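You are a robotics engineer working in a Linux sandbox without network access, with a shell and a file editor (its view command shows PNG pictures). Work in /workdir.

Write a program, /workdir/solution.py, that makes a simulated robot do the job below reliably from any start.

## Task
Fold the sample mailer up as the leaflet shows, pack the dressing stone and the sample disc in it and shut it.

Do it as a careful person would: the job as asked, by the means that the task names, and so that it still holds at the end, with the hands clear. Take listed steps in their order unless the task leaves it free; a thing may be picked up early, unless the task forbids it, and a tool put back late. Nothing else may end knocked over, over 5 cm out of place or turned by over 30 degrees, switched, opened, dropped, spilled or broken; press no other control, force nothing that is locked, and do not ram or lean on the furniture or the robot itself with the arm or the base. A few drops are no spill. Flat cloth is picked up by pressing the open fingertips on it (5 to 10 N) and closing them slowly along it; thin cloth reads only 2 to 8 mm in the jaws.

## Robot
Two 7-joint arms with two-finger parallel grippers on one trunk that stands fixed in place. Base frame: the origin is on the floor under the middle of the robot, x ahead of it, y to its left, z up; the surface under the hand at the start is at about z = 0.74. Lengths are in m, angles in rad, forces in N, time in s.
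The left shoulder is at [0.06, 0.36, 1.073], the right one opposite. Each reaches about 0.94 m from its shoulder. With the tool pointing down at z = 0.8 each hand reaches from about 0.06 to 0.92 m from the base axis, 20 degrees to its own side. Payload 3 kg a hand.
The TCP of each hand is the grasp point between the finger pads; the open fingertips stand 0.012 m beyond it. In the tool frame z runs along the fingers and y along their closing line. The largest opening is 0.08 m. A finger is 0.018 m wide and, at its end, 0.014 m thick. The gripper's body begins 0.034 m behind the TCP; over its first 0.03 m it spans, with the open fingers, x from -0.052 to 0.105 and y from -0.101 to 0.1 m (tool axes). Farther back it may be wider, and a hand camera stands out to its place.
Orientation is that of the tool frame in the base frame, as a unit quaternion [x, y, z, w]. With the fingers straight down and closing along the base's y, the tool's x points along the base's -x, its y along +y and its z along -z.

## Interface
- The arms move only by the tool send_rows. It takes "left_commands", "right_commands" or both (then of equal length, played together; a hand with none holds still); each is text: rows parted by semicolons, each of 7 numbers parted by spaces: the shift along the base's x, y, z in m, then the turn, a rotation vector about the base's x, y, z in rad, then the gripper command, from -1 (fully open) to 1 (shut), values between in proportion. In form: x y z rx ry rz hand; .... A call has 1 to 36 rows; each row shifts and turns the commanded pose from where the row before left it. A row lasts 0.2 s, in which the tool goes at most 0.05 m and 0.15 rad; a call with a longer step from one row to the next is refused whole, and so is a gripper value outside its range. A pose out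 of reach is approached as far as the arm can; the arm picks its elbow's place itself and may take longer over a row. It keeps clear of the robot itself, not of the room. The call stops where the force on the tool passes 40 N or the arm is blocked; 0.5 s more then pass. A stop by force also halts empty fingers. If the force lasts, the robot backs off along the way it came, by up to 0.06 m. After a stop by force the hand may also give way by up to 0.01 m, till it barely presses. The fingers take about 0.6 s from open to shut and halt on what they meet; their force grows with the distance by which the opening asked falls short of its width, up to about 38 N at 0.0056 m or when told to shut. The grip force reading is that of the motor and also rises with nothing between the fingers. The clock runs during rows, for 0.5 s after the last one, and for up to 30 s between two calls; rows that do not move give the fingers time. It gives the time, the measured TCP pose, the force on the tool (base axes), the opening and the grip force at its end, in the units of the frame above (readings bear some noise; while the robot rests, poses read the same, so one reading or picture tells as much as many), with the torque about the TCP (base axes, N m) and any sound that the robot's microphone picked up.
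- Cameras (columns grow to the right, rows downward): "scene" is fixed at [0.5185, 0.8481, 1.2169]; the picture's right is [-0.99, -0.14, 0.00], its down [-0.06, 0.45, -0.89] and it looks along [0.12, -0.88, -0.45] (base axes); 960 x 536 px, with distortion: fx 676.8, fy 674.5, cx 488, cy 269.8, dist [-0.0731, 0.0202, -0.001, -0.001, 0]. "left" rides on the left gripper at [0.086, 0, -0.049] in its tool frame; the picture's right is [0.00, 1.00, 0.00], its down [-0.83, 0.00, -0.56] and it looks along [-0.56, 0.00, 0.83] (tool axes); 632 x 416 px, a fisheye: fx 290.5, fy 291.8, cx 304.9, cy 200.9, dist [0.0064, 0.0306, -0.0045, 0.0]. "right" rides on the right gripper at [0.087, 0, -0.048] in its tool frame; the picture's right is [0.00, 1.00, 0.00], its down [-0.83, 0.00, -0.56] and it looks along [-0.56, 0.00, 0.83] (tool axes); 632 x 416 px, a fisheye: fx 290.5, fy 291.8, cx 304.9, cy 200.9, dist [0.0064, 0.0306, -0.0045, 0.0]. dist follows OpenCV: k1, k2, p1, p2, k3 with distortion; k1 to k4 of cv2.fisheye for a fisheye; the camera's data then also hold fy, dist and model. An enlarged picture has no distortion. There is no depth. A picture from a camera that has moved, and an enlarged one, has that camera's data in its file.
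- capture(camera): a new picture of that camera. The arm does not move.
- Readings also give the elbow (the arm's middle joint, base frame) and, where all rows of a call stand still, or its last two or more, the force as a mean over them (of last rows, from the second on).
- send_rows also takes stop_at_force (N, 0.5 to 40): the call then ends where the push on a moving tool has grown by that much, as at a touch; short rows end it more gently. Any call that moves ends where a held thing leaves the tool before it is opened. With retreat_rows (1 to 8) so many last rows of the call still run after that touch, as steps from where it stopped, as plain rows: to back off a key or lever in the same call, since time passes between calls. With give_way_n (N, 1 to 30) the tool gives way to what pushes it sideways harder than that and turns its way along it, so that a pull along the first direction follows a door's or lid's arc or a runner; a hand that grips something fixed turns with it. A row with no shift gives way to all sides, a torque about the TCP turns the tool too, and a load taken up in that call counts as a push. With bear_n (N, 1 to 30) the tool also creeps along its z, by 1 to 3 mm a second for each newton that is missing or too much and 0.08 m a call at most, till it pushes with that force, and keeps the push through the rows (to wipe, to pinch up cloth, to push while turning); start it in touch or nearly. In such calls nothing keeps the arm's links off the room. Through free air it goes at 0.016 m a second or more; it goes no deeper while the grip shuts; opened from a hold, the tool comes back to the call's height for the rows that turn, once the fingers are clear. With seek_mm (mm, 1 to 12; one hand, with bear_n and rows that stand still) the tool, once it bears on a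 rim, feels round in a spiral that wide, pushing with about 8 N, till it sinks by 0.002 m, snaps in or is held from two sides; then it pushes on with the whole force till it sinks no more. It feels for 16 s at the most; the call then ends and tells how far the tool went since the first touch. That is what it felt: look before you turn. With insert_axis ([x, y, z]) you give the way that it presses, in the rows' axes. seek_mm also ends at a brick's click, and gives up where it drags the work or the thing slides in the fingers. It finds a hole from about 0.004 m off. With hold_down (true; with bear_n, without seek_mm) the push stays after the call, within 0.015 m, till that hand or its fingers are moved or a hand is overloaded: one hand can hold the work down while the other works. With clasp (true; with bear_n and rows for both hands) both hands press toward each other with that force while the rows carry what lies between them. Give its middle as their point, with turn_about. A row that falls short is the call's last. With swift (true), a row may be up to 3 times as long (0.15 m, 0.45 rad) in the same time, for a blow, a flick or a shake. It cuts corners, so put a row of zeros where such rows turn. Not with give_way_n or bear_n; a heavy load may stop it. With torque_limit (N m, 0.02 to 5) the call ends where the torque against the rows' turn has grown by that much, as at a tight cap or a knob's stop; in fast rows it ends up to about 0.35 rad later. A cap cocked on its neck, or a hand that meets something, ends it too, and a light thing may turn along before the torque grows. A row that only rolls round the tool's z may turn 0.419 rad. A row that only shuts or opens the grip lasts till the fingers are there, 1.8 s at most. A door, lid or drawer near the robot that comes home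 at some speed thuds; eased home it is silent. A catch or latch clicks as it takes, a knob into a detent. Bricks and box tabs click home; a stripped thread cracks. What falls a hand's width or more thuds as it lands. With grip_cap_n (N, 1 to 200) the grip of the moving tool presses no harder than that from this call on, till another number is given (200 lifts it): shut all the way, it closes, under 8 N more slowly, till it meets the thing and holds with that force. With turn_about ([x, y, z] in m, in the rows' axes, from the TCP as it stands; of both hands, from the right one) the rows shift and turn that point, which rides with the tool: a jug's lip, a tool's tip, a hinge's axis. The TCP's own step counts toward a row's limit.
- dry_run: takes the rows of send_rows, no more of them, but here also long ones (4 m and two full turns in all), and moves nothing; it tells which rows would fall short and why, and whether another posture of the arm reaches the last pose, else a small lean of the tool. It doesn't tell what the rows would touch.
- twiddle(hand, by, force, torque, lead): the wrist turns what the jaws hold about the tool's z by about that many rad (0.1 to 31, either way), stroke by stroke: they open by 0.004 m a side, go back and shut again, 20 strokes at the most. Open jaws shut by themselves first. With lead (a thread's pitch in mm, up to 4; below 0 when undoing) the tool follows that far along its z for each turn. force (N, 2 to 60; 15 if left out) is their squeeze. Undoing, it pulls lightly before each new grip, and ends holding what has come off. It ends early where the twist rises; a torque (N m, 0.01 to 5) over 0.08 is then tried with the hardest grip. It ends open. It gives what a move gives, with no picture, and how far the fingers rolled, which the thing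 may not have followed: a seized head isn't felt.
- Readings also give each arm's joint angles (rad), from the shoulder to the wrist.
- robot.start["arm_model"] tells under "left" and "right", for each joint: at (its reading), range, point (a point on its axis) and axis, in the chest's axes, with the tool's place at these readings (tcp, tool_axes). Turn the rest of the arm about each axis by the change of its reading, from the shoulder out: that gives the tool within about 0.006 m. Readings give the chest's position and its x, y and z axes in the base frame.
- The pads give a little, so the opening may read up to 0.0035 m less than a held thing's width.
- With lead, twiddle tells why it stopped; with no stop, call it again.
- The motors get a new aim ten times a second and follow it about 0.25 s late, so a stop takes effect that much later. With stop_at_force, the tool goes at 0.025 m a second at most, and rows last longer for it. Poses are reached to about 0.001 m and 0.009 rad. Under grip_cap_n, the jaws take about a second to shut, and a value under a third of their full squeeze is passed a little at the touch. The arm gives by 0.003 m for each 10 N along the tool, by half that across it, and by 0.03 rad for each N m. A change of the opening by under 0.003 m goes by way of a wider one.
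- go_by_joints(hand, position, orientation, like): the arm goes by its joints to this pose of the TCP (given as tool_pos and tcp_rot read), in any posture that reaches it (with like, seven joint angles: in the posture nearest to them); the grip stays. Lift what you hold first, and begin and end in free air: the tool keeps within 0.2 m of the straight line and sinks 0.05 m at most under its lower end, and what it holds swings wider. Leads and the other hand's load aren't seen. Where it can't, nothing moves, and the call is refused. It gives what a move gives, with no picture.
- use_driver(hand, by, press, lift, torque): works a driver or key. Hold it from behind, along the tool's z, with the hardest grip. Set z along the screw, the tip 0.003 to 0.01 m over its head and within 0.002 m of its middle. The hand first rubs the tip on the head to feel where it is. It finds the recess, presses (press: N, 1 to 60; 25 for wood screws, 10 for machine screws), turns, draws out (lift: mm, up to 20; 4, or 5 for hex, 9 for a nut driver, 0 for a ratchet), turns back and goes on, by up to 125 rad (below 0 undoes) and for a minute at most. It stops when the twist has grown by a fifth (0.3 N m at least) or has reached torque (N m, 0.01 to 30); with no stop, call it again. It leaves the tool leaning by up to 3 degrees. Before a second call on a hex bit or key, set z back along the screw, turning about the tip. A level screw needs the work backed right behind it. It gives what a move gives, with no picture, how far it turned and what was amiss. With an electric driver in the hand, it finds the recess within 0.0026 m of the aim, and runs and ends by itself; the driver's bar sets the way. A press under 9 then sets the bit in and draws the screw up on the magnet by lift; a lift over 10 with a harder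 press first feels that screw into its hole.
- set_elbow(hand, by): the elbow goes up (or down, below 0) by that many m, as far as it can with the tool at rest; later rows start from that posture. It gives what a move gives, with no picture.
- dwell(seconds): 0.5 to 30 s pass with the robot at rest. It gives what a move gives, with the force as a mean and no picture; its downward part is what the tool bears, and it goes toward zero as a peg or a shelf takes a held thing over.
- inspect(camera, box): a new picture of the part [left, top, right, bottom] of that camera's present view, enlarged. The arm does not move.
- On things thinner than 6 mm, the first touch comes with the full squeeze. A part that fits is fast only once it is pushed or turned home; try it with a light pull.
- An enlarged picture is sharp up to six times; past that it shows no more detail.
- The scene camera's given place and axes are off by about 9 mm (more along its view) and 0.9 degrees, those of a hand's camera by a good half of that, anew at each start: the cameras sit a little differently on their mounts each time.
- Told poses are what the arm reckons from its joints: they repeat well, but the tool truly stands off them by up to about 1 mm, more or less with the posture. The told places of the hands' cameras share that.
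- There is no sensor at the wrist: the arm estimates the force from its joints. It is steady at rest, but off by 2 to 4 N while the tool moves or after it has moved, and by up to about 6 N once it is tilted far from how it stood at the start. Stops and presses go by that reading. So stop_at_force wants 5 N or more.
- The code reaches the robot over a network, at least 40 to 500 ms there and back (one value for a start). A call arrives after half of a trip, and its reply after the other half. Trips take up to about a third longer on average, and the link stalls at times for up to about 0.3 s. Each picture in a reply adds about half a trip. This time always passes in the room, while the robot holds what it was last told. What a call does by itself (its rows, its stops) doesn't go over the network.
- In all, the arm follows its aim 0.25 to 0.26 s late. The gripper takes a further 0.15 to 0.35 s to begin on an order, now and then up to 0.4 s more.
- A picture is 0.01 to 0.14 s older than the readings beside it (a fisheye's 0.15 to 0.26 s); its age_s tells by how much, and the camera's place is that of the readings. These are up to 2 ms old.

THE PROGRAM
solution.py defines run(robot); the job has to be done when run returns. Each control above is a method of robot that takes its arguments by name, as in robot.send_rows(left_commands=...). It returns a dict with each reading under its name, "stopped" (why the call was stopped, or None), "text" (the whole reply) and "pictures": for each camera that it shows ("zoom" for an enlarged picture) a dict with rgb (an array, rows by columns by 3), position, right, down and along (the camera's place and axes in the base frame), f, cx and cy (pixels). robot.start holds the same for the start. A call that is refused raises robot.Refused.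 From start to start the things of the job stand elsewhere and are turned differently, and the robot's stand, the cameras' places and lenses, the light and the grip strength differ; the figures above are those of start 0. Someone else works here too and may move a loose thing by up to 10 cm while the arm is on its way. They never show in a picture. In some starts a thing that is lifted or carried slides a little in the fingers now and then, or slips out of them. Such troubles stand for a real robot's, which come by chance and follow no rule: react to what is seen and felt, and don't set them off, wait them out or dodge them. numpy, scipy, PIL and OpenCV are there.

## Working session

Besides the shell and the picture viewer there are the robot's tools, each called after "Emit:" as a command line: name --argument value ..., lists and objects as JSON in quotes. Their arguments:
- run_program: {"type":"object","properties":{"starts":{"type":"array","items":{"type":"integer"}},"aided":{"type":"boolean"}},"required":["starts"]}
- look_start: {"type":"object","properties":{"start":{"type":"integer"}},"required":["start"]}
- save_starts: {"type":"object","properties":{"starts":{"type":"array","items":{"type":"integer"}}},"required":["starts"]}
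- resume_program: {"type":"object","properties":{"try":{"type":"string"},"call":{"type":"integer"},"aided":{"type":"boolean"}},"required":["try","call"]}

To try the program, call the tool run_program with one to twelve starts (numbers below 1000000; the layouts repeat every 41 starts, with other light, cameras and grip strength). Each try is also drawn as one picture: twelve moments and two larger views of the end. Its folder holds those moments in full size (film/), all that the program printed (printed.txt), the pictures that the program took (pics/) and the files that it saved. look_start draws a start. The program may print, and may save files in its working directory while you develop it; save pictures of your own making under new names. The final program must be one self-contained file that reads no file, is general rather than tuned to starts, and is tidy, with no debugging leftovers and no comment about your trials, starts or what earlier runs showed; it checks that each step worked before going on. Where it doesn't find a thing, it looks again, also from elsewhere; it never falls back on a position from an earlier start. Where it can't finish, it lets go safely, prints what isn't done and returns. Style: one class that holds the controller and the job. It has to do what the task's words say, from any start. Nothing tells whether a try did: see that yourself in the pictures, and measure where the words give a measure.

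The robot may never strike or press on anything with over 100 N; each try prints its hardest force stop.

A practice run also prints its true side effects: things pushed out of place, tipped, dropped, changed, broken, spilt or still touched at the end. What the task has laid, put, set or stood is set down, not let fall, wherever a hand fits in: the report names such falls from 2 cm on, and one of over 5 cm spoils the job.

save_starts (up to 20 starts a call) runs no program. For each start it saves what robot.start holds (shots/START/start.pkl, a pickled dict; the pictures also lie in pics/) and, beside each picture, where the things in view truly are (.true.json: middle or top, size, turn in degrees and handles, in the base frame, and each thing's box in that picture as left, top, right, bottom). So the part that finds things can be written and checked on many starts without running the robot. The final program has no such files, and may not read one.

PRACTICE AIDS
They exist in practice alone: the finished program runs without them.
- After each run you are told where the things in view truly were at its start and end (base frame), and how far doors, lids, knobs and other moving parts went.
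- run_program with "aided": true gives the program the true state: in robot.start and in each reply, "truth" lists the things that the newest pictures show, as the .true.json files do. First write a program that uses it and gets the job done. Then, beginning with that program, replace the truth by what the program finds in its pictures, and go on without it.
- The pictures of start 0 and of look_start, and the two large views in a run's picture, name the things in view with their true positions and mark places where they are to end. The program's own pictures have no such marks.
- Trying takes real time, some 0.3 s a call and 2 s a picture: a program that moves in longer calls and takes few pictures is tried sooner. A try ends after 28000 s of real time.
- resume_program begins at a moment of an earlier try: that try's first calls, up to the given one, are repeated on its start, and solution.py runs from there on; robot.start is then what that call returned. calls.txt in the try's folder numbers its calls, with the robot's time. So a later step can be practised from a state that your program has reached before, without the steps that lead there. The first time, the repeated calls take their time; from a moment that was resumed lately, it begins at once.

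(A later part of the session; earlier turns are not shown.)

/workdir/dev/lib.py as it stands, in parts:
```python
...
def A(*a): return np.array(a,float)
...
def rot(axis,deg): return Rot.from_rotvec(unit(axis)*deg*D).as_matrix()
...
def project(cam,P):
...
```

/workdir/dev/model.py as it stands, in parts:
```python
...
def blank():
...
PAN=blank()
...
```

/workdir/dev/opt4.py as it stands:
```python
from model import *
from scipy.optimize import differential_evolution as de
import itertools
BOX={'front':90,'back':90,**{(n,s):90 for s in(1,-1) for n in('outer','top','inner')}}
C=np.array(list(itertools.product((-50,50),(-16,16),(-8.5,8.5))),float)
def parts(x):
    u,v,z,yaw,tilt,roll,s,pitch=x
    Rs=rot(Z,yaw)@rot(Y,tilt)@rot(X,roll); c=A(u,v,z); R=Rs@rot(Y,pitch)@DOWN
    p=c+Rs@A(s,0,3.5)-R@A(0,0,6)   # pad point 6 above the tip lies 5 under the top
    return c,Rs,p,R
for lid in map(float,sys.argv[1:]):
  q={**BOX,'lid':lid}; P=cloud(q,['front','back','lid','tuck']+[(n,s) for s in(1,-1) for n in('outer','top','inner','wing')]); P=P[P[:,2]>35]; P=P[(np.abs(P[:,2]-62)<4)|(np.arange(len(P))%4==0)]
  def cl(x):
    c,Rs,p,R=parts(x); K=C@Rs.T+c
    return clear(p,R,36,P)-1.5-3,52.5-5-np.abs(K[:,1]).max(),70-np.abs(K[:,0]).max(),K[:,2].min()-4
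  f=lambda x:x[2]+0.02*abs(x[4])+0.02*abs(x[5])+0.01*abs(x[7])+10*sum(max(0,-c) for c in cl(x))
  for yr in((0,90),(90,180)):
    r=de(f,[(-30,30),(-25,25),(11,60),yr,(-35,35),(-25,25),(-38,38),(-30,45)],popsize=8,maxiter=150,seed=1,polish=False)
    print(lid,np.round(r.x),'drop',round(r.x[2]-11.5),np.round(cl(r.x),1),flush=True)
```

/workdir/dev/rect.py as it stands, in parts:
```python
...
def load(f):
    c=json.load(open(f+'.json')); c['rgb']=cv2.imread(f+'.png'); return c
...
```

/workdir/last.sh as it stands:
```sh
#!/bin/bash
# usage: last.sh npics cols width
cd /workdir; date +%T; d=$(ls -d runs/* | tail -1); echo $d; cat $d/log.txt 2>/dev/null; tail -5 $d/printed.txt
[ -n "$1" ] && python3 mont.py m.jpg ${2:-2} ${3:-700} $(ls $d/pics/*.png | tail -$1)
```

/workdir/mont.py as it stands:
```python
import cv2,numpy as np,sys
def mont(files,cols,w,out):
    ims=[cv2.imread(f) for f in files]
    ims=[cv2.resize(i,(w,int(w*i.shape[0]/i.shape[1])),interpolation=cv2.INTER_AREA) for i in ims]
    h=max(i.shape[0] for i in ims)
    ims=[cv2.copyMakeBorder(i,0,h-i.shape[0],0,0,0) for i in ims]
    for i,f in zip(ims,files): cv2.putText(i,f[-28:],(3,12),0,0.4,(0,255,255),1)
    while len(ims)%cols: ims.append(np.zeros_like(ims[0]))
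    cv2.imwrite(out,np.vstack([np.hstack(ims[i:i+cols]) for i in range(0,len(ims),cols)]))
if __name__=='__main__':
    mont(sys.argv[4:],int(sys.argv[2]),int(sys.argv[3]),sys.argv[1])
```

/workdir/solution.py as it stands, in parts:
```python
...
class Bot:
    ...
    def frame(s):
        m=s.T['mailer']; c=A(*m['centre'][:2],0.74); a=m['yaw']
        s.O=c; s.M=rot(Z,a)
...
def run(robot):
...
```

```bash
cd /workdir
mkdir -p src; cat > src/a_head.py <<'E'
"""Folds the sample mailer, packs the dressing stone and the sample disc, and shuts it.

Lengths are in mm and angles in degrees; heights count from the table.
The mailer frame has its origin under the middle of the floor panel, u along its long side
and v toward the lid. A hand pose is [x, y, z, heading, lean x, lean y, opening]: the TCP, the
side that the hand camera is on, and how far the wrist leans over toward x and y.
"""
import itertools

import cv2
import numpy as np
from scipy.spatial.transform import Rotation

RAD = np.pi / 180
X, Y, Z = np.eye(3)
TABLE = 740.0
HANDS = ("left", "right")
OUTWARD = {"left": 90.0, "right": -90.0}
OTHER = {"left": "right", "right": "left"}
OPEN = 80.0
TIP = 12.0
PAD = 13.5
PAD_CORNERS = np.array([(x, y, z) for x, z in ((-5, 7), (5, 7), (-9, 3), (9, 3), (-9, -11), (9, -11))
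                        for y in (-PAD / 2, PAD / 2)])


class Unfinished(Exception):
    """A step of the job could not be done."""


def vec(*values):
    return np.array(values, float)


def cos(angle):
    return np.cos(angle * RAD)


def sin(angle):
    return np.sin(angle * RAD)


def wrap(angle, middle=0.0, span=360.0):
    return (angle - middle + span / 2) % span - span / 2 + middle


def turn(axis, angle):
    return cv2.Rodrigues(np.asarray(axis, float) * (angle * RAD))[0]


def tool_axes(heading, lean_x, lean_y):
    upright = vec((cos(heading), sin(heading), 0), (sin(heading), -cos(heading), 0), (0, 0, -1))
    return turn((-lean_y, lean_x, 0), 1) @ upright


def tool_angles(axes):
    up = -axes[:, 2]
    side = np.hypot(up[0], up[1]) + 1e-12
    lean_x, lean_y = up[:2] / side * np.arctan2(side, up[2]) / RAD
    camera = turn((lean_y, -lean_x, 0), 1) @ axes[:, 0]
    return np.arctan2(camera[1], camera[0]) / RAD, lean_x, lean_y


def blend(table, key):
    """The row of a table that lies at this value of its first column, without that column."""
    table = np.array(table, float)
    return np.array([np.interp(key, table[:, 0], column) for column in table.T[1:]])


def steps(first, last, size):
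    return np.linspace(first, last, int(np.ceil(abs(last - first) / size)) + 1)


def cut_panels():
    """name -> (parent, a point of the crease, the crease's axis, outline) of the flat blank."""
    panels = {}

    def add(name, parent, crease, outward, outline):
        outline = cv2.convexHull(np.float32(outline))[:, 0]
        panels[name] = (parent, vec(*crease, 1.5), np.cross(vec(*outward, 0), Z),
                        np.c_[outline, np.full(len(outline), 1.5)])

    def both(half):
        return half + [(-u, v) for u, v in half]

    add("floor", None, (0, 0), (1, 0), both([(93.3, -54), (93.3, 54)]))
    add("front", "floor", (0, -54), (0, -1), both([(90, -114.4), (90, -54)]))
    add("back", "floor", (0, 54), (0, 1), both([(90, 54), (90, 115)]))
    add("lid", "back", (0, 115), (0, 1), both([(82, 115), (82, 219.6)]))
    add("tuck", "lid", (0, 219.6), (0, 1),
        both([(79.5, 219.6), (79.5, 254), (77, 264), (69.5, 271.5), (59.5, 274)]))
    ear = ((0, 2.5), (49.3, 6.5), (49.3, 43), (24, 57), (0, 58.5))
    wing = ((0, 3.5), (9, 4.5), (19, 9), (28, 16), (38, 26), (46, 36), (53, 47), (53, 82), (3, 99), (0, 99))
    for s in (1, -1):
        for wall, f in (("front", -1), ("back", 1)):
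            add((wall + " ear", s), wall, (s * 90, f * 84.5), (s, 0),
                [(s * (90 + out), f * (54 + up)) for out, up in ear])
        for name, parent, rim in (("outer", "floor", ((93.3, 55), (154.3, 55))),
                                  ("top", ("outer", s), ((154.3, 51), (161.1, 51))),
                                  ("inner", ("top", s), ((161.1, 51), (219.3, 48)))):
            add((name, s), parent, (s * rim[0][0], 0), (s, 0),
                [(s * u, f * v) for u, v in rim for f in (1, -1)])
        add(("wing", s), "lid", (s * 82, 166.3), (s, 0), [(s * (82 + out), 115 + up) for out, up in wing])
    return panels


PANELS = cut_panels()


def fold(angles):
    """name -> (rotation, shift) that takes a panel from the flat blank to its folded place."""
    placed = {None: (np.eye(3), np.zeros(3))}
    for name, (parent, crease, axis, _) in PANELS.items():
        rotation, shift = placed[parent]
        bend = turn(axis, angles.get(name, 0.0))
        placed[name] = (rotation @ bend, shift + rotation @ (crease - bend @ crease))
    del placed[None]
    return placed


E
cat > src/b_motion.py <<'E'
class MailerJob:
    """The controller of both arms and the job that they do."""

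    def __init__(self, robot):
        self.robot = robot
        self.reading = robot.start
        self.aim = {hand: self.measured(hand) for hand in HANDS}
        self.origin = np.zeros(3)
        self.yaw = 0.0
        self.angles = dict.fromkeys(PANELS, 0.0)
        self.side = 1
        self.heard = ""

    # ------------------------------------------------------------------ moving

    def measured(self, hand):
        heading, lean_x, lean_y = tool_angles(Rotation.from_quat(self.reading[hand + "_tcp_rot"]).as_matrix())
        place = 1000 * np.array(self.reading[hand + "_tool_pos"]) - TABLE * Z
        return vec(*place, wrap(heading, OUTWARD[hand]), lean_x, lean_y, 1000 * self.reading[hand + "_width"])

    def rows_through(self, hand, poses, step):
        """One pose for each row on the way through these poses, at most step apart."""
        rows, last = [], self.aim[hand]
        for pose in np.array(poses, float).reshape(-1, 7):
            pose[3] = wrap(pose[3], OUTWARD[hand])
            swing = np.linalg.norm((pose - last)[3:6]) if np.hypot(*last[4:6]) < 1 else np.abs(pose - last)[3:6].sum()
            count = max(1, int(np.ceil(max(np.linalg.norm((pose - last)[:3]) / step, swing / 7.5) - 1e-6)))
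            rows += [np.r_[row[:6], pose[6]] for row in np.linspace(last, pose, count + 1)[1:]]
            last = pose
        return rows

    def move(self, paths, step=45.0, **options):
        """Takes each hand through its poses, both at once. Tells whether they got there."""
        rows = {hand: self.rows_through(hand, poses, step) for hand, poses in paths.items()}
        count = max(map(len, rows.values()))
        for first in range(0, count, 36):
            commands = {}
            for hand, poses in rows.items():
                lines = []
                for index in range(first, min(count, first + 36)):
                    last, pose = self.aim[hand], poses[min(index, len(poses) - 1)].copy()
                    pose[:3] = last[:3] + np.round(pose[:3] - last[:3], 1)
                    swing = Rotation.from_matrix(tool_axes(*pose[3:6]) @ tool_axes(*last[3:6]).T).as_rotvec()
                    grip = np.clip(1 - 2 * pose[6] / OPEN, -1, 1)
                    lines.append(" ".join("%.6f" % n for n in (*(pose - last)[:3] / 1000, *swing, grip)))
                    self.aim[hand] = pose
                commands[hand + "_commands"] = "; ".join(lines)
            self.reading = self.robot.send_rows(**commands, **options)
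            self.heard += self.reading["text"]
            short = any(np.abs(self.measured(hand) - self.aim[hand])[:6].max() > 12 for hand in rows)
            if self.reading["stopped"] or short:
                for hand in HANDS:
                    self.aim[hand][:6] = self.measured(hand)[:6]
                return False
        return True

    def fly(self, poses, height=130.0):
        """Takes hands up to a height, across, and down to their poses."""
        paths = {}
        for hand, pose in poses.items():
            up, over = self.aim[hand].copy(), np.array(pose, float)
            up[2], over[2] = max(up[2], height), max(over[2], height)
            paths[hand] = [up] * int(up[2] > self.aim[hand][2]) + [over] * int(over[2] > pose[2]) + [pose]
        return self.move(paths)

    def shifted(self, hand, by=(0, 0, 0), back=0.0, width=None):
        """The hand's pose, shifted in the base frame and drawn back along its fingers."""
        pose = self.aim[hand].copy()
        pose[:3] += vec(*by) - back * tool_axes(*pose[3:6])[:, 2]
        pose[6] = pose[6] if width is None else width
        return pose

    def grip(self, hand, width, **options):
        self.move({hand: self.shifted(hand, width=width)}, **options)
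        return self.measured(hand)[6]

    def wait(self, seconds):
        self.reading = self.robot.dwell(seconds=seconds)

    def at(self, point, tool, width, spot=(0, 0, TIP)):
        """The pose that puts a spot of the tool on a point of the mailer frame.

        Everything is given as for the mailer's right side, and is mirrored when self.side is -1.
        """
        place = (vec(*point) - tool_axes(*tool) @ vec(*spot)) * (self.side, 1, 1)
        heading = tool[0] if self.side > 0 else 180 - tool[0]
        to_base = turn(Z, self.yaw)
        lean = to_base @ (self.side * tool[1], tool[2], 0)
        return vec(*(self.origin + to_base @ place), heading + self.yaw, *lean[:2], width)

    def against(self, point, normal, tool, finger, width=OPEN):
        """The pose that lays one finger's pad against a face, over this point of it."""
        reach = (PAD_CORNERS @ tool_axes(*tool).T @ -vec(*normal)).max()
        return self.at(vec(*point) + reach * vec(*normal), tool, width, (0, finger * (width + PAD) / 2, TIP - 7))

    def behind(self, panel, flat, angles, tool, finger, width=OPEN):
        """The pose that lays a pad against the outside of a panel, at a point of the flat blank."""
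        rotation, shift = fold(angles)[panel]
        return self.against(rotation @ vec(*flat, 0) + shift, -rotation[:, 2], tool, finger, width)

    def settle(self, poses):
        """Lowers hands gently on to poses that lie a little under what they meet."""
        heights = (22, 14, 9, 6.5, 5, 3.7, 2.4, 1.2, 0)
        return self.move({hand: [pose + vec(0, 0, h, 0, 0, 0, 0) for h in heights] for hand, pose in poses.items()})

    def land(self, poses, height=130.0):
        above = {hand: pose + vec(0, 0, 35, 0, 0, 0, 0) for hand, pose in poses.items()}
        return self.fly(above, height) and self.settle(poses)

E
cat > src/d_fold.py <<'E'
    # ------------------------------------------------------------------ folding

    def raise_front(self):
        """Lifts the front wall by its edge and presses it well past upright, so that it stays up."""
        worker = "right" if cos(self.yaw) > 0 else "left"
        holder = OTHER[worker]
        self.side = 1 if sin(self.yaw) * OUTWARD[worker] < 0 else -1
        edge, tool = (0, OPEN / 2 + PAD, TIP), (180, 0, 1.5)
        self.land({holder: self.against((30, 22, -1.5), Z, (90, 0, 30), 0),
                   worker: self.at((-25, -121, -1.5), tool, OPEN, edge)})
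        skim = self.measured(worker)[2] - self.aim[worker][2] - 0.3
        self.move({worker: [self.at((-25, v, skim), tool, OPEN, edge) for v in (-121, -108)]}, step=1.5)

        def push(angle):
            radius, lean = blend([(0, 54, 1.5), (60, 53, 1.5), (90, 51, 1.5), (140, 50, -12)], angle)
            height = skim + radius * sin(angle) + max(0, -1.5 * cos(angle))
            return self.at((-25, -54 - radius * cos(angle) - 1.5 * sin(angle), height), (180, 0, lean), OPEN, edge)

        self.move({worker: [push(a) for a in (*steps(2, 30, 2.5), *steps(35, 125, 7), *steps(129, 141, 3))]})
        self.note("over")
        self.wait(10)
        self.note("held")
        self.move({worker: [push(a) for a in steps(135, 68, 8)]})
        self.move({hand: self.shifted(hand, (0, 0, 100)) for hand in HANDS})
        self.note("free")

    def pinch_front(self, hand, u, lean=0.0):
        """Takes the front wall between the fingers, with the camera toward the mailer's left."""
        tool = (180, -lean, 0)
        v = -54 - 25 * cos(self.angles["front"])
        self.fly({hand: self.at((u, v, 50), tool, 50, (0, 0, 50))})
        self.move({hand: self.at((u, v, 50), tool, 50, (0, 0, 0))}, step=15)
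        self.grip(hand, 0)
        self.origin += turn(Z, self.yaw) @ (0, v + 54, 0)

    def drag(self, hand, place, yaw):
        """Slides the pinched mailer over the table to a new place and heading."""
        start, path = self.aim[hand].copy(), []
        swing = wrap(yaw - self.yaw)
        shift = vec(*place, 0) - self.origin
        for part in steps(0, 1, 1 / max(abs(swing) / 5, np.linalg.norm(shift) / 15, 1)):
            tcp = self.origin + part * shift + turn(Z, part * swing) @ (start[:3] - self.origin)
            lean = turn(Z, part * swing) @ (*start[4:6], 0)
            path.append(vec(*(tcp + 3 * Z), start[3] + part * swing, *lean[:2], 0))
        self.move({hand: path + [path[-1] - vec(0, 0, 3, 0, 0, 0, 0)]})
        self.origin, self.yaw = vec(*place, 0), yaw

    def let_go(self, hand):
        self.grip(hand, 40)
        self.move({hand: self.shifted(hand, back=60)}, step=25)

    def lay_across(self):
        hand = "right" if cos(self.yaw) > 0 else "left"
        self.side = 1 if sin(self.yaw) * OUTWARD[hand] < 0 else -1
        self.pinch_front(hand, -25)
        self.note("pinch")
        self.drag(hand, self.bench, 0.0 if hand == "right" else 180.0)
        self.let_go(hand)

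    def raise_back(self):
        """Lifts the lid by its far edge, gets under it, and presses the back wall well past upright."""
        worker = "left" if cos(self.yaw) > 0 else "right"
        holder = OTHER[worker]
        self.side = 1 if worker == "left" else -1
        edge, tool = (0, -OPEN / 2 - PAD, TIP), (180, 0, -1.5)
        self.land({holder: self.against((168, 0, -1.5), Z, (0, 25, 0), 0),
                   worker: self.at((40, 281, -1.5), tool, OPEN, edge)})
        skim = self.measured(worker)[2] - self.aim[worker][2] - 0.3
        self.note("land %.1f" % skim)
        self.move({worker: [self.at((40, v, skim), tool, OPEN, edge) for v in (281, 269)]}, step=1.5)
        self.note("pre")
        for v, z, step in ((266, 15, 2), (258, 45, 4), (241, 80, 8), (210, 125, 12), (165, 165, 15), (115, 185, 15), (70, 190, 15)):
            self.move({worker: self.at((40, v, z), tool, OPEN, edge)}, step=step)
            self.note("lift")
        self.wait(2)
        self.move({worker: [self.at((40, v, z), tool, OPEN, edge) for v, z in ((165, 165), (225, 125), (275, 110))]}, step=20)
        self.note("rel", True)

        def push(angle):
            along, lean = blend([(10, 215, 72), (33, 165, 72), (50, 115, 72), (70, 85, 66), (90, 70, 55), (141, 56, 50)], angle)
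            return self.behind("back", (30, 54 + along), {"back": angle}, (90, 0, lean), 0, 0)

        self.move({worker: [self.at((30, 300, 130), (90, 0, 72), 0), self.at((30, 280, 85), (90, 0, 72), 0)]})
        self.note("under", True)
        self.move({worker: [push(a) for a in steps(33, 90, 5)]}, step=15)
        self.note("90", True)
        self.move({worker: [push(a) for a in (*steps(95, 125, 6), *steps(129, 141, 3))]})
        self.note("141", True)
        self.move({holder: self.shifted(holder, back=60)}, step=20)
        self.fly({holder: self.at((30, -150, 125), (270, 0, -30), 0)}, 170)
        self.note("front of tuck", True)

        def lift(bend):
            rotation, shift = fold({"back": 139, "lid": bend})["tuck"]
            return self.against(rotation @ (30, 262, 3) + shift, rotation[:, 2], (270, 0, -30), 0, 0)

        self.move({holder: [lift(b) for b in steps(5, -52, 5)]})
        self.note("lid back", True)
        self.wait(6)
        self.move({holder: [self.at((30, -110, 215), (270, 0, -30), 0)]}, step=20)
        self.move({worker: [push(a) for a in steps(135, 85, 7)] + [self.at((30, 120, 70), (90, 0, 62), 0), self.at((30, 230, 110), (90, 0, 62), 0)]})
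        self.note("free", True)

E
cat > dev/hook.py <<'E'
import json,pickle,builtins
np.set_printoptions(precision=1,suppress=True,linewidth=200)
def log(*a):
    with open('log.txt','a') as f: builtins.print(*a,file=f)
NAMES={'front wall':'front','back wall':'back','lid':'lid','tuck flap':'tuck'}
for s_,w_ in((1,'right'),(-1,'left')):
    for a_,b_ in(('front ear',)*2,('back ear',)*2,('outer wall','outer'),('wall top','top'),('inner wall','inner'),('lid wing','wing')): NAMES[w_+' '+a_]=(b_,s_)
def short(n): return n if isinstance(n,str) else 'RL'[n[1]<0]+''.join(w[0] for w in n[0].split())
class Spy:
    def __init__(s,r): s.r=r; s.start=r.start; s.Refused=r.Refused; s.T={}; s.q={}; s.n=0; s.seen={}; s.take(r.start)
    def take(s,r):
        if r.get('truth'):
            s.fresh={t['name'].replace('sample mailer ','').replace('sample ',''):t for t in r['truth']}; s.T.update(s.fresh)
            for n,t in s.fresh.items():
                if n in NAMES: s.q[NAMES[n]]=t['now']; s.seen[NAMES[n]]=s.n
    def __getattr__(s,name):
        def call(**kw):
            r=getattr(s.r,name)(**kw); s.n+=1; s.take(r)
            if name=='send_rows':
                ex=[l[:230] for l in r['text'].split('\n') if not l.startswith(('left_','right_','chest','t:','left joints','right joints','stops so'))]
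                if ex: log('TEXT',ex)
            return r
        return call
def proj(cam,P):
    P=np.asarray(P,float)-np.asarray(cam['position']); z=P@cam['along']; return cam['f']*(P@cam['right'])/z+cam['cx'],cam['f']*(P@cam['down'])/z+cam['cy']
class Dev(MailerJob):
    scam=None
    def truth(s):
        T=fold(s.robot.q); a=[];b=[]
        for n,t in s.robot.fresh.items():
            if n in NAMES: R,d=T[NAMES[n]]; a.append(R@PANELS[NAMES[n]][1]+d); b.append(t['pivot'])
            if n=='mailer': a.append((0,0,0)); b.append(t['centre'])
        if len(a)<3: return None
        a=np.array(a)[:,:2]@(1,1j); b=1000*np.array(b)[:,:2]@(1,1j); r=((b-b.mean())*np.conj(a-a.mean())).sum(); r/=abs(r); o=b.mean()-r*a.mean()
        return vec(o.real,o.imag,0),np.angle(r)/RAD
    def tlook(s,*a,**k):
        t=s.truth()
        if t: s.origin,s.yaw=t
        else: log('NO TRUTH')
        s.angles.update(s.robot.q)
    def note(s,tag,pic=False):
        o=f"#{s.robot.n} {tag} t={s.reading['t']:.0f} "+' '.join(f"{short(n)}{'=' if s.robot.seen[n]==s.robot.n else '~'}{s.robot.q[n]:.0f}" for n in PANELS if abs(s.robot.q.get(n,0))>1.5 and n not in getattr(s,'quiet',()))
        t=s.truth() if s.robot.T else None
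        if t: o+=f" d={(turn(Z,-s.yaw)@(t[0]-s.origin))[:2]} {wrap(t[1]-s.yaw):.1f} tilt{s.robot.T['mailer']['tilt']}"
        for h in HANDS:
            F=turn(Z,-s.yaw)@s.reading[h+'_ft_force']
            if np.linalg.norm(F)>5: o+=f" |{h[0]} e={turn(Z,-s.yaw)@(s.measured(h)-s.aim[h])[:3]} F={np.round(F).astype(int)}"
            if abs(s.measured(h)[6]-s.aim[h][6])>1: o+=f" {h[0]}w={s.measured(h)[6]:.1f}"
        log(o)
        if pic and PICS:
            if s.scam is None: s.scam=(s.robot.start.get('pictures') or {}).get('scene') or s.robot.capture(camera='scene')['pictures']['scene']
            P=(s.origin+(0,0,TABLE+70))/1000; u=proj(s.scam,P); k=s.scam['f']*0.3/np.linalg.norm(P-s.scam['position'])
            s.robot.inspect(camera='scene',box=[int(max(0,u[0]-k)),int(max(0,u[1]-k*.56)),int(min(960,u[0]+k)),int(min(536,u[1]+k*.56))])
PICS=True
E
cat > mk.sh <<'E'
#!/bin/bash
# usage: mk.sh <<< "python body using j"
cd /workdir; (cat src/*.py dev/hook.py; echo "def run(robot):"; echo "    j=Dev(Spy(robot))"; sed 's/^/    /') > solution.py; python3 -m py_compile solution.py
E
chmod +x mk.sh; ./mk.sh <<'E'
j.bench=(540,-60)
j.tlook(); j.raise_front(); j.tlook(); j.lay_across(); j.note('across'); j.tlook(); j.raise_back()
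E
```

```text
(no output)
```

Emit:
run_program --starts '[39]' --aided true

```text
start 39: the program ran to its end; ended at 143 s after 45 calls; force stops 3, the hardest at 41 N; side effects: none; picture: runs/020_start39/film.png
truly, at the start (base frame, m): sample mailer middle [0.59, -0.091, 0.741], turned -4.0 degrees; dressing stone middle [0.665, -0.387, 0.748], turned -81.0 degrees; sample mailer inside top [0.59, -0.087, 0.743], turned -4.0 degrees; sample disc middle [0.473, 0.306, 0.748], turned 31.0 degrees; sample mailer tuck flap middle [0.607, 0.155, 0.741], turned to -0.0 degrees (shut 90.0, open 0.0); sample mailer left lid wing middle [0.498, 0.084, 0.741], turned to 0.0 degrees (shut 90.0, open 0.0); sample mailer lid middle [0.602, 0.076, 0.741], turned to -0.0 degrees (shut 90.0, open 0.0); sample mailer left front ear middle [0.471, -0.166, 0.741], turned to -0.0 degrees (shut 90.0, open 0.0); sample mailer front wall middle [0.584, -0.175, 0.741], turned to 0.0 degrees (shut 90.0, open 0.0); sample mailer left back ear middle [0.482, 0.0, 0.741], turned to 0.0 degrees (shut 90.0, open 0.0); sample mailer back wall middle [0.596, -0.006, 0.741], turned to -0.0 degrees (shut 90.0, open 0.0); sample mailer right lid wing middle [0.706, 0.069, 0.741], turned to 0.0 degrees (shut 90.0, open 0.0); sample mailer right front ear middle [0.698, -0.182, 0.741], turned to -0.0 degrees (shut 90.0, open 0.0); sample mailer left outer wall middle [0.466, -0.082, 0.741], turned to -0.0 degrees (shut 90.0, open 0.0); sample mailer left wall top middle [0.433, -0.08, 0.741], turned to -0.0 degrees (shut 90.0, open 0.0); sample mailer left inner wall middle [0.399, -0.077, 0.741], turned to -0.0 degrees (shut 90.0, open 0.0)
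truly, at the end (base frame, m): sample mailer middle [0.59, -0.096, 0.742], turned -3.0 degrees; dressing stone middle [0.665, -0.387, 0.748], turned -81.0 degrees; sample mailer inside top [0.59, -0.092, 0.743], turned -3.0 degrees; sample disc middle [0.473, 0.306, 0.748], turned 31.0 degrees; sample mailer tuck flap middle [0.605, 0.15, 0.742], turned to 0.0 degrees (shut 90.0, open 0.0); sample mailer lid middle [0.6, 0.071, 0.742], turned to -0.0 degrees (shut 90.0, open 0.0); sample mailer right lid wing middle [0.704, 0.066, 0.742], turned to 0.0 degrees (shut 90.0, open 0.0); sample mailer left lid wing middle [0.496, 0.078, 0.742], turned to 0.0 degrees (shut 90.0, open 0.0); sample mailer back wall middle [0.595, -0.011, 0.742], turned to -0.0 degrees (shut 90.0, open 0.0); sample mailer front wall middle [0.587, -0.155, 0.771], turned to 80.5 degrees (shut 90.0, open 0.0); sample mailer right front ear middle [0.7, -0.162, 0.77], turned to -1.2 degrees (shut 90.0, open 0.0); sample mailer right back ear middle [0.708, -0.02, 0.742], turned to 0.0 degrees (shut 90.0, open 0.0); sample mailer left back ear middle [0.482, -0.006, 0.742], turned to 0.0 degrees (shut 90.0, open 0.0); sample mailer left front ear middle [0.473, -0.148, 0.77], turned to -1.2 degrees (shut 90.0, open 0.0); sample mailer right outer wall middle [0.714, -0.103, 0.742], turned to 0.0 degrees (shut 90.0, open 0.0); sample mailer right wall top middle [0.748, -0.105, 0.742], turned to -0.0 degrees (shut 90.0, open 0.0)
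truly, parts that move: sample mailer tuck flap turns from 90 (shut) to 0 (open) degrees: -0 at the start, -0 to -0 on the way, 0 at the end; sample mailer left lid wing turns from 90 (shut) to 0 (open) degrees: 0 at the start, 0 to 0 on the way, 0 at the end; sample mailer lid turns from 90 (shut) to 0 (open) degrees: -0 at the start, -0 to -0 on the way, -0 at the end; sample mailer left front ear turns from 90 (shut) to 0 (open) degrees: -0 at the start, -3.3 to -0 on the way, -1.2 at the end; sample mailer front wall turns from 90 (shut) to 0 (open) degrees: 0 at the start, 0 to 136.3 on the way, 80.5 at the end; sample mailer left back ear turns from 90 (shut) to 0 (open) degrees: 0 at the start, 0 to 0 on the way, 0 at the end; sample mailer back wall turns from 90 (shut) to 0 (open) degrees: -0 at the start, -0 to 0.1 on the way, -0 at the end; sample mailer right lid wing turns from 90 (shut) to 0 (open) degrees: 0 at the start, 0 to 0 on the way, 0 at the end
```

```bash
cd /workdir; ./last.sh 7 3 520
```

```text
16:00:44
runs/020_start39
#4 over t=18 front=136 Rfe=-2 Lfe=-2 d=[1.8 3.2] 1.0 tilt0 |l e=[1.3 1.  6.3] F=[-2  5 14] |r e=[ 0.6 -0.5  2.6] F=[ 0 -3  4]
#5 held t=29 front=136 Rfe=-3 Lfe=-3 d=[2.  2.9] 1.1 tilt0 |l e=[1.4 0.9 6.3] F=[-2  5 15]
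#7 free t=33 front=81 d=[2.  2.5] 1.0 tilt0
TEXT ['stopped in row 3 (right hand): the force on the tool passed its limit at 40 N (the readings are from after the stop); the commanded pose is now the measured one']
TEXT ['stopped in row 4 (right hand): the force on the tool passed its limit at 40 N (the readings are from after the stop); the commanded pose is now the measured one']
#10 pinch t=38 front=81 d=[0. 4.] 0.0 tilt0
TEXT ['stopped in row 7 (left hand): the force on the tool passed its limit at 41 N (the readings are from after the stop) (hand on the other arm); the commanded pose is now the measured one']
#13 across t=43 front=81 d=[ 52.  -28.7] -3.0 tilt0
TEXT ['right hand out of reach, approached as far as the arm can: row 5 (row 5: the arm is stretched; short by 0.02 m and 0.052 rad)']
#14 land -0.3 t=46 front=81 d=[0. 0.] -0.0 tilt0
#20 pre t=86 front=80 d=[-1.1 -5.4] -0.2 tilt0
#21 lift t=89 front=80 d=[-1.7 -6.8] -0.4 tilt0
#22 lift t=91 front=80 d=[-1.7 -6.8] -0.4 tilt0
#23 lift t=93 front=80 d=[-1.7 -6.8] -0.4 tilt0
#24 lift t=94 front=80 d=[-1.7 -6.8] -0.4 tilt0
#25 lift t=96 front=80 d=[-1.7 -6.8] -0.4 tilt0
#26 lift t=98 front=80 d=[-1.7 -6.8] -0.4 tilt0
#27 lift t=99 front=80 d=[-1.7 -6.8] -0.4 tilt0
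#29 rel t=105 front=80 d=[-1.7 -6.8] -0.4 tilt0
#31 under t=111 front=80 d=[-1.7 -6.8] -0.4 tilt0
#33 90 t=116 front=80 d=[-1.6 -7.1] -0.4 tilt0
#35 141 t=120 front=80 d=[-1.6 -7.1] -0.4 tilt0
TEXT ['right hand out of reach, approached as far as the arm can: row 1 (row 1: the arm is stretched; short by 0.018 m and 0.0 rad)']
#38 front of tuck t=126 front=80 d=[-1.6 -7.1] -0.4 tilt0
#40 lid back t=130 front=80 d=[-1.6 -7.1] -0.4 tilt0
#44 free t=142 front=80 d=[-1.6 -7.3] -0.3 tilt0
```

```bash
cd /workdir
cat > dev/survey.py <<'E'
import sys,glob; sys.path.insert(0,'dev')
from model import *
k=500; out={}; ims=[]
y,x=np.meshgrid(np.arange(0.7,-0.7,-1/k),np.arange(1.1,0.2,-1/k)); P=np.stack([x,y,0*x+0.74],-1)
for s in range(41):
    st=pickle.load(open(f'shots/{s}/start.pkl','rb')); c=st['pictures']['scene']
    T={}
    for f in glob.glob(f'shots/{s}/pics/*.true.json'):
        for t in json.load(open(f))['things']: T[t['name']]=t
    im=cv2.remap(c['rgb'],project(c,P).astype('f4'),None,cv2.INTER_LINEAR); f=cv2.blur(im,(3,3)).astype(float)
    br=(f[...,2]-f[...,0])/(f.sum(2)+30); blue=br>0.04; white=(f.min(2)>150)&(br>-0.08); card=(br<-0.13)&(f[...,0]>110)
    m=T['sample mailer']; M=np.zeros(x.shape,'u1')
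    for p in PAN.values():
        w=np.c_[p[3],0*p[3][:,0]]@rot(Z,m['yaw']).T/1000+m['centre']; cv2.fillConvexPoly(M,np.int32(np.c_[(0.7-w[:,1])*k,(1.1-w[:,0])*k]),1)
    r=cv2.matchTemplate(np.float32(card)-blue,np.float32(M)[25:-25,25:-25],cv2.TM_CCORR); d=np.array(np.unravel_index(r.argmax(),r.shape))-25
    blue,white,im=[np.roll(a,-d,(0,1)) for a in(blue,white,im)]
    rows=blue[:,150:550].mean(1); edge=x[np.where(rows>0.15)[0].max(),0]
    B=white&~np.roll(white,-1,0)&np.roll(blue,-7,0)&(x>0.68); Q=P[B][:,:2]; best=(0,)
    for a in range(-35,36):
        n=A(np.cos(a*D),np.sin(a*D)); h,e=np.histogram(Q@n,np.arange(0.5,1.3,0.006))
        if h.max()>best[0]: t=Q[np.abs(Q@n-e[h.argmax()]-.003)<0.005]@A(-n[1],n[0]); best=(h.max(),a,[n*(e[h.argmax()]+.003)+A(-n[1],n[0])*tt for tt in(t.min(),t.max())])
    out[s]=dict(edge=edge,leaf=np.array(best[2]),m=m,stone=T['dressing stone'],disc=T['sample disc'])
    print(s,'edge %.3f'%edge,np.round(np.ravel(best[2]),2),best[1],'len %.2f'%np.linalg.norm(best[2][0]-best[2][1]),'gap %.2f'%(min(p[0] for p in best[2])-edge),m['centre'][:2],m['yaw'])
pickle.dump(out,open('dev/layouts.pkl','wb'))
E
python3 dev/survey.py
```

```text
0 edge 0.200 [ 0.91 -0.24  0.96  0.16] -7 len 0.40 gap 0.71 [0.592, 0.083] 55.0
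1 edge 0.244 [ 0.99 -0.57  0.87  0.28] 8 len 0.86 gap 0.63 [0.622, 0.028] 173.0
2 edge 0.200 [ 0.92 -0.19  0.99  0.23] -10 len 0.43 gap 0.72 [0.559, 0.039] -107.0
3 edge 0.288 [ 1.   -0.52  0.75 -0.17] 35 len 0.43 gap 0.47 [0.611, -0.01] 66.0
4 edge 0.296 [ 0.9  -0.15  0.88  0.24] 3 len 0.39 gap 0.58 [0.663, 0.089] -166.0
5 edge 0.250 [ 0.78 -0.29  0.81  0.12] -4 len 0.42 gap 0.53 [0.492, 0.005] -78.0
6 edge 0.290 [ 0.77 -0.33  0.8   0.09] -4 len 0.42 gap 0.48 [0.533, -0.096] -40.0
7 edge 0.272 [ 0.79 -0.29  0.84  0.14] -7 len 0.43 gap 0.52 [0.535, -0.165] 145.0
8 edge 0.232 [ 0.81 -0.17  0.84  0.24] -4 len 0.41 gap 0.58 [0.488, -0.017] -130.0
9 edge 0.392 [ 0.94 -0.34  0.93  0.11] 1 len 0.45 gap 0.54 [0.69, -0.08] 136.0
10 edge 0.296 [ 0.83 -0.21  0.82  0.12] 2 len 0.33 gap 0.53 [0.522, -0.028] -64.0
11 edge 0.278 [ 0.98 -0.32  0.9   0.09] 11 len 0.42 gap 0.62 [0.643, -0.161] -28.0
12 edge 0.264 [ 0.87 -0.31  0.83  0.04] 6 len 0.36 gap 0.57 [0.526, -0.114] -122.0
13 edge 0.200 [ 0.93 -0.21  0.89  0.21] 5 len 0.42 gap 0.69 [0.63, -0.123] -29.0
14 edge 0.254 [ 0.88 -0.47  0.82 -0.04] 8 len 0.43 gap 0.56 [0.561, -0.1] -133.0
15 edge 0.344 [ 1.01 -0.63  0.72 -0.11] 29 len 0.59 gap 0.38 [0.471, 0.053] -60.0
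16 edge 0.356 [ 0.88 -0.22  0.9   0.21] -3 len 0.43 gap 0.52 [0.529, 0.054] -108.0
17 edge 0.250 [ 0.76 -0.18  0.73  0.24] 4 len 0.42 gap 0.48 [0.508, 0.0] 60.0
18 edge 0.200 [ 1.04 -0.38  0.97 -0.29] 35 len 0.11 gap 0.77 [0.575, -0.063] -113.0
19 edge 0.336 [ 0.89 -0.24  0.83  0.13] 9 len 0.38 gap 0.50 [0.556, -0.22] -47.0
20 edge 0.306 [ 0.78 -0.26  0.84  0.15] -9 len 0.42 gap 0.47 [0.523, -0.043] 4.0
21 edge 0.200 [ 0.96 -0.27  0.98  0.15] -2 len 0.42 gap 0.76 [0.638, -0.05] 144.0
22 edge 0.338 [ 0.81 -0.13  0.77  0.3 ] 5 len 0.43 gap 0.44 [0.482, -0.03] -77.0
23 edge 0.218 [ 0.78 -0.3   0.78  0.14] 0 len 0.44 gap 0.56 [0.503, -0.196] 6.0
24 edge 0.290 [ 0.76 -0.26  0.88  0.15] -17 len 0.43 gap 0.47 [0.516, -0.016] -95.0
25 edge 0.254 [ 0.81 -0.26  0.83  0.15] -3 len 0.41 gap 0.55 [0.516, -0.008] -112.0
26 edge 0.346 [ 1.02 -0.43  0.87 -0.22] 35 len 0.26 gap 0.52 [0.513, -0.126] -79.0
27 edge 0.338 [ 0.83 -0.24  0.91  0.21] -10 len 0.45 gap 0.49 [0.544, 0.035] -73.0
28 edge 0.200 [ 0.87 -0.26  0.91  0.17] -6 len 0.43 gap 0.67 [0.586, -0.088] -49.0
29 edge 0.200 [ 0.96 -0.28  0.87  0.13] 13 len 0.42 gap 0.67 [0.655, -0.153] 128.0
30 edge 0.200 [ 0.92 -0.4   0.85  0.05] 9 len 0.45 gap 0.65 [0.707, -0.086] 116.0
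31 edge 0.238 [ 0.88 -0.32  0.92  0.08] -6 len 0.40 gap 0.64 [0.57, -0.02] -31.0
32 edge 0.410 [ 1.09 -0.68  1.09 -0.29] 0 len 0.40 gap 0.68 [0.561, -0.122] -99.0
33 edge 0.368 [ 0.88 -0.41  0.91 -0.  ] -5 len 0.41 gap 0.51 [0.567, -0.205] -44.0
34 edge 0.276 [ 0.88 -0.17  0.86 -0.04] 7 len 0.13 gap 0.59 [0.573, -0.143] -14.0
35 edge 0.372 [ 0.97 -0.51  0.93 -0.45] 35 len 0.08 gap 0.55 [0.613, -0.131] -43.0
36 edge 0.200 [ 0.91 -0.29  0.81  0.11] 14 len 0.41 gap 0.61 [0.525, -0.096] -126.0
37 edge 0.378 [ 1.01 -0.67  0.91 -0.46] 27 len 0.24 gap 0.53 [0.671, -0.065] 112.0
38 edge 0.200 [ 0.95 -0.06  0.85  0.32] 15 len 0.40 gap 0.65 [0.618, 0.157] -121.0
39 edge 0.200 [ 1.1  -0.54  0.85 -0.18] 35 len 0.43 gap 0.65 [0.59, -0.091] -4.0
40 edge 0.306 [ 0.87 -0.25  0.8   0.18] 10 len 0.44 gap 0.49 [0.489, -0.029] -35.0
```

```bash
cd /workdir; python3 - <<'E'
s=open('src/d_fold.py').read()
i=s.index('    def lay_across'); k=s.index('    def raise_back')
s=s[:i]+'''    def rest(self, *hands):
        return self.fly({hand: vec(450, 330 * np.sign(OUTWARD[hand]), 230, OUTWARD[hand] * 1.5, 0, 0, OPEN)
                         for hand in hands})

    def in_corner(self, corner, place, yaw, slack, height):
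        """The pose with the shut fingertips in an inner corner of the flat blank."""
        u, v, way_u, way_v = corner
        stand_off = vec(7 * abs(cos(yaw)) + PAD * abs(sin(yaw)), 7 * abs(sin(yaw)) + PAD * abs(cos(yaw))) + slack
        spot = turn(Z, yaw) @ (u + way_u * stand_off[0], v + way_v * stand_off[1], 0)
        return vec(*(place + spot[:2]), height + TIP, 180, 0, 0, 0)

    def lay_across(self):
        """Slides the flat blank between two fingertips till its lid points to the left or right."""
        plans = []
        for goal, s, far, order in itertools.product((0, 180), (1, -1), ((139.3, 55), (79.5, 216)), (1, -1)):
            swing = wrap(goal - self.yaw)
            shift = self.bench - self.origin[:2]
            parts = steps(0, 1, 8 / (8 + np.linalg.norm(shift) + 3.5 * abs(swing)))
            way = [(self.origin[:2] + part * shift, self.yaw + part * swing) for part in parts]
            corners = dict(zip(HANDS[::order], ((s * 139.3, -55, s, -1), (-s * far[0], far[1], -s, 1))))
            tips = {hand: np.array([self.in_corner(corners[hand], *stage, 0, 0)[:2] for stage in way])
                    for hand in HANDS}
            stretch = max(np.linalg.norm(tips[hand] - (60, 4 * OUTWARD[hand]), axis=1).max() for hand in HANDS)
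            apart = (tips["left"] - tips["right"])[:, 1].min()
            plans.append((min(790 - stretch, (apart - 120) / 2, 50) - abs(swing) / 10, way, corners))
        margin, way, corners = max(plans, key=lambda plan: plan[0])
        self.note("plan %.0f %s" % (margin, corners))
        self.land({hand: self.in_corner(corners[hand], *way[0], 6, -1.5) for hand in HANDS})
        skim = {hand: self.measured(hand)[2] - TIP + 1.3 for hand in HANDS}
        self.note("skim %s" % skim)
        self.move({hand: [self.in_corner(corners[hand], *way[0], slack, skim[hand]) for slack in (6, 6, 1.5)]
                   for hand in HANDS}, step=3)
        for i in range(0, len(way), 12):
            self.move({hand: [self.in_corner(corners[hand], *stage, 1.5, skim[hand]) for stage in way[i:i + 12]] for hand in HANDS})
            self.origin, self.yaw = vec(*way[i:i + 12][-1][0], 0), way[i:i + 12][-1][1]
            self.note("slid %s" % np.array([self.measured(h)[2] - self.aim[h][2] for h in HANDS]))
        self.move({hand: [self.in_corner(corners[hand], *way[-1], 6, z) for z in (4, 40, 80)] for hand in HANDS})

'''+s[k:]
s=s.replace('''        self.side = 1 if worker == "left" else -1
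        edge, tool = (0, -OPEN / 2 - PAD, TIP), (180, 0, -1.5)''','''        self.side = -1 if worker == "left" else 1
        edge, tool = (0, OPEN / 2 + PAD, TIP), (0, 0, -1.5)''')
s=s.replace('''        self.side = 1 if sin(self.yaw) * OUTWARD[worker] < 0 else -1
''','''        self.side = 1 if worker == "right" else -1
''').replace("steps(129, 141, 3))]})\n        self.note(\"over\")","steps(129, 144, 3))]})\n        self.note(\"over\")")
open('src/d_fold.py','w').write(s)
E
cat > src/e_items.py <<'E'
    # ------------------------------------------------------------------ the stone and the disc

    def park(self, spots):
        hands = {"stone": "right", "disc": "left"}
        wide = {"stone": 56, "disc": OPEN}
        grasp = {hands[n]: vec(*self.items[n][:2], TIP + 5, wrap(self.items[n][2], 1.5 * OUTWARD[hands[n]], 180) if n == "stone" else 180, 0, 0, wide[n]) for n in spots}
        self.fly({h: p + vec(0, 0, 30, 0, 0, 0, 0) for h, p in grasp.items()})
        self.move(grasp, step=12)
        self.move({h: self.shifted(h, width=0) for h in grasp})
        self.note("items held")
        self.fly({hands[n]: vec(*spots[n], TIP + 25, 1.5 * OUTWARD[hands[n]], 0, 0, 0) for n in spots}, 70)
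        self.move({h: self.shifted(h, (0, 0, -19)) for h in grasp}, step=6)
        self.move({hands[n]: self.shifted(hands[n], width=wide[n]) for n in spots})
        self.move({h: self.shifted(h, (0, 0, 90)) for h in grasp})

E
cat >> dev/hook.py <<'E'
def titems(j): j.items={k:vec(*(1000*np.array(j.robot.T[n]['centre'][:2])),j.robot.T[n]['yaw']) for k,n in(('stone','dressing stone'),('disc','disc')) if n in j.robot.T}
E
./mk.sh <<'E'
j.bench=vec(525,0)
j.tlook(); titems(j); j.park({'stone':(560,-450),'disc':(580,450)})
j.tlook(); j.lay_across(); j.tlook(); j.raise_front(); j.tlook(); j.raise_back()
E
```

```text
(no output)
```

Emit:
run_program --starts '[16]' --aided true

```text
start 16: the program ran to its end; ended at 125 s after 50 calls; force stops 1, the hardest at 40 N; side effects: none; picture: runs/021_start16/film.png
truly, at the start (base frame, m): sample mailer middle [0.529, 0.054, 0.741], turned -108.0 degrees; dressing stone middle [0.575, -0.263, 0.748], turned 28.0 degrees; sample mailer inside top [0.533, 0.053, 0.743], turned -108.0 degrees; sample disc middle [0.755, 0.285, 0.748], turned 93.0 degrees; sample mailer right inner wall middle [0.471, -0.128, 0.741], turned to 0.0 degrees (shut 90.0, open 0.0); sample mailer right wall top middle [0.481, -0.096, 0.741], turned to 0.0 degrees (shut 90.0, open 0.0); sample mailer left front ear middle [0.485, 0.188, 0.741], turned to -0.0 degrees (shut 90.0, open 0.0); sample mailer right outer wall middle [0.492, -0.064, 0.741], turned to -0.0 degrees (shut 90.0, open 0.0); sample mailer right back ear middle [0.574, -0.079, 0.741], turned to 0.0 degrees (shut 90.0, open 0.0); sample mailer left wall top middle [0.577, 0.205, 0.741], turned to 0.0 degrees (shut 90.0, open 0.0); sample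 mailer left inner wall middle [0.588, 0.236, 0.741], turned to 0.0 degrees (shut 90.0, open 0.0); sample mailer left outer wall middle [0.567, 0.172, 0.741], turned to -0.0 degrees (shut 90.0, open 0.0); sample mailer right front ear middle [0.416, -0.029, 0.741], turned to -0.0 degrees (shut 90.0, open 0.0); sample mailer right lid wing middle [0.658, -0.096, 0.741], turned to 0.0 degrees (shut 90.0, open 0.0); sample mailer front wall middle [0.449, 0.08, 0.741], turned to 0.0 degrees (shut 90.0, open 0.0); sample mailer left back ear middle [0.643, 0.137, 0.741], turned to 0.0 degrees (shut 90.0, open 0.0)
truly, at the end (base frame, m): sample mailer middle [0.524, 0.001, 0.742], turned -176.0 degrees; dressing stone middle [0.561, -0.45, 0.748], turned 46.0 degrees; sample mailer inside top [0.525, -0.003, 0.743], turned -176.0 degrees; sample disc middle [0.579, 0.45, 0.748], turned 48.0 degrees; sample mailer tuck flap middle [0.544, -0.245, 0.742], turned to 1.4 degrees (shut 90.0, open 0.0); sample mailer lid middle [0.537, -0.166, 0.742], turned to -0.1 degrees (shut 90.0, open 0.0); sample mailer right lid wing middle [0.433, -0.174, 0.742], turned to 0.2 degrees (shut 90.0, open 0.0); sample mailer left lid wing middle [0.641, -0.158, 0.742], turned to 0.2 degrees (shut 90.0, open 0.0); sample mailer back wall middle [0.531, -0.083, 0.742], turned to -0.4 degrees (shut 90.0, open 0.0); sample mailer right back ear middle [0.417, -0.09, 0.742], turned to 0.1 degrees (shut 90.0, open 0.0); sample mailer front wall middle [0.518, 0.085, 0.742], turned to 0.2 degrees (shut 90.0, open 0.0); sample mailer right front ear middle [0.404, 0.075, 0.742], turned to 0.1 degrees (shut 90.0, open 0.0); sample mailer left back ear middle [0.644, -0.073, 0.742], turned to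 0.1 degrees (shut 90.0, open 0.0); sample mailer left front ear middle [0.631, 0.093, 0.742], turned to 0.6 degrees (shut 90.0, open 0.0); sample mailer right outer wall middle [0.401, -0.008, 0.742], turned to -0.4 degrees (shut 90.0, open 0.0); sample mailer right wall top middle [0.367, -0.011, 0.742], turned to -1.4 degrees (shut 90.0, open 0.0)
truly, parts that move: sample mailer right inner wall turns from 90 (shut) to 0 (open) degrees: 0 at the start, -3 to 0 on the way, -1.5 at the end; sample mailer right wall top turns from 90 (shut) to 0 (open) degrees: 0 at the start, -5.4 to 0 on the way, -1.4 at the end; sample mailer left front ear turns from 90 (shut) to 0 (open) degrees: -0 at the start, -0 to 0.6 on the way, 0.6 at the end; sample mailer right outer wall turns from 90 (shut) to 0 (open) degrees: -0 at the start, -7.5 to 0.1 on the way, -0.4 at the end; sample mailer right back ear turns from 90 (shut) to 0 (open) degrees: 0 at the start, 0 to 0.2 on the way, 0.1 at the end; sample mailer left wall top turns from 90 (shut) to 0 (open) degrees: 0 at the start, 0 to 0.2 on the way, 0.2 at the end; sample mailer left inner wall turns from 90 (shut) to 0 (open) degrees: 0 at the start, 0 to 0 on the way, -0 at the end; sample mailer left outer wall turns from 90 (shut) to 0 (open) degrees: -0 at the start, -0 to 0.6 on the way, 0.1 at the end
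```

```bash
cd /workdir; ./last.sh 7 3 520
```

```text
16:13:06
runs/021_start16
#3 items held t=6  d=[ 0.  -0.1] 0.0 tilt0 lw=55.4 rw=31.3
#7 plan 43 {'left': (-139.3, -55, -1, -1), 'right': (79.5, 216, 1, 1)} t=13  d=[0. 0.] 0.0 tilt0
#9 skim {'left': np.float64(1.5999999999999546), 'right': np.float64(1.4999999999999318)} t=18  d=[-0.1  0.1] 0.0 tilt0 |r e=[-0.1 -0.3  1.7] F=[ 4 -2  3]
#11 slid [ 0.5 -0. ] t=23  d=[-3.2  6.5] 2.3 tilt0
#12 slid [-0.2 -0. ] t=26  d=[-3.4  7.9] 3.1 tilt0
#13 slid [ 0.3 -0.2] t=29  d=[-3.9  7.2] 3.4 tilt0
#14 slid [ 0.1 -0.3] t=31  d=[-4.   5.9] 3.2 tilt0 |r e=[ 1.   0.8 -0.3] F=[ 2  6 -1]
TEXT ['stopped in row 9 (right hand): the force on the tool passed its limit at 40 N (the readings are from after the stop); the commanded pose is now the measured one']
#19 over t=48  d=[-0.6  7.3] 0.6 tilt0
#20 held t=58  d=[-0.6  7.3] 0.6 tilt0
#22 free t=62  d=[-0.7  7.3] 0.6 tilt0
#24 land 1.2 t=70 Ro=-6 Rt=-5 Ri=-3 d=[ 0.8 -0.2] 0.3 tilt1 |r e=[-0.6 -0.7  1.5] F=[3 3 4]
#25 pre t=72 Ro=-7 Rt=-5 Ri=-3 d=[ 2.5 -6. ] 0.0 tilt1
#26 lift t=74 Ro=-7 Rt=-4 Ri=-3 d=[ 3.6 -9.1] 0.2 tilt1
#27 lift t=76 Ro=-8 Rt=-4 Ri=-2 d=[  4.4 -15.2] 1.2 tilt1
#28 lift t=78 Ro=-7 Rt=-4 Ri=-2 d=[  4.6 -15.1] 1.1 tilt1
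#29 lift t=80 Ro=-7 Rt=-4 Ri=-2 d=[  4.6 -15.1] 1.1 tilt1
#30 lift t=81 Ro=-7 Rt=-4 Ri=-2 d=[  4.6 -15.1] 1.1 tilt1
#31 lift t=82 Ro=-7 Rt=-4 Ri=-2 d=[  4.6 -15.1] 1.1 tilt1
#32 lift t=84 Ro=-7 Rt=-4 Ri=-2 d=[  4.6 -15.1] 1.1 tilt1
#34 rel t=90 Ro=-7 Rt=-4 Ri=-2 d=[  4.6 -15. ] 1.1 tilt1
#36 under t=95 Ro=-7 Rt=-4 Ri=-2 d=[  4.5 -14.5] 1.0 tilt1
#38 90 t=100 Ro=-7 Rt=-4 Ri=-2 d=[  4.5 -14.5] 1.0 tilt1
#40 141 t=103 Ro=-7 Rt=-5 Ri=-2 d=[  4.6 -14.7] 1.1 tilt1
#43 front of tuck t=110  d=[  4.7 -14.9] 1.0 tilt0
#45 lid back t=113  d=[  4.7 -14.9] 1.0 tilt0
#49 free t=125  d=[  4.7 -14.9] 1.0 tilt0
```

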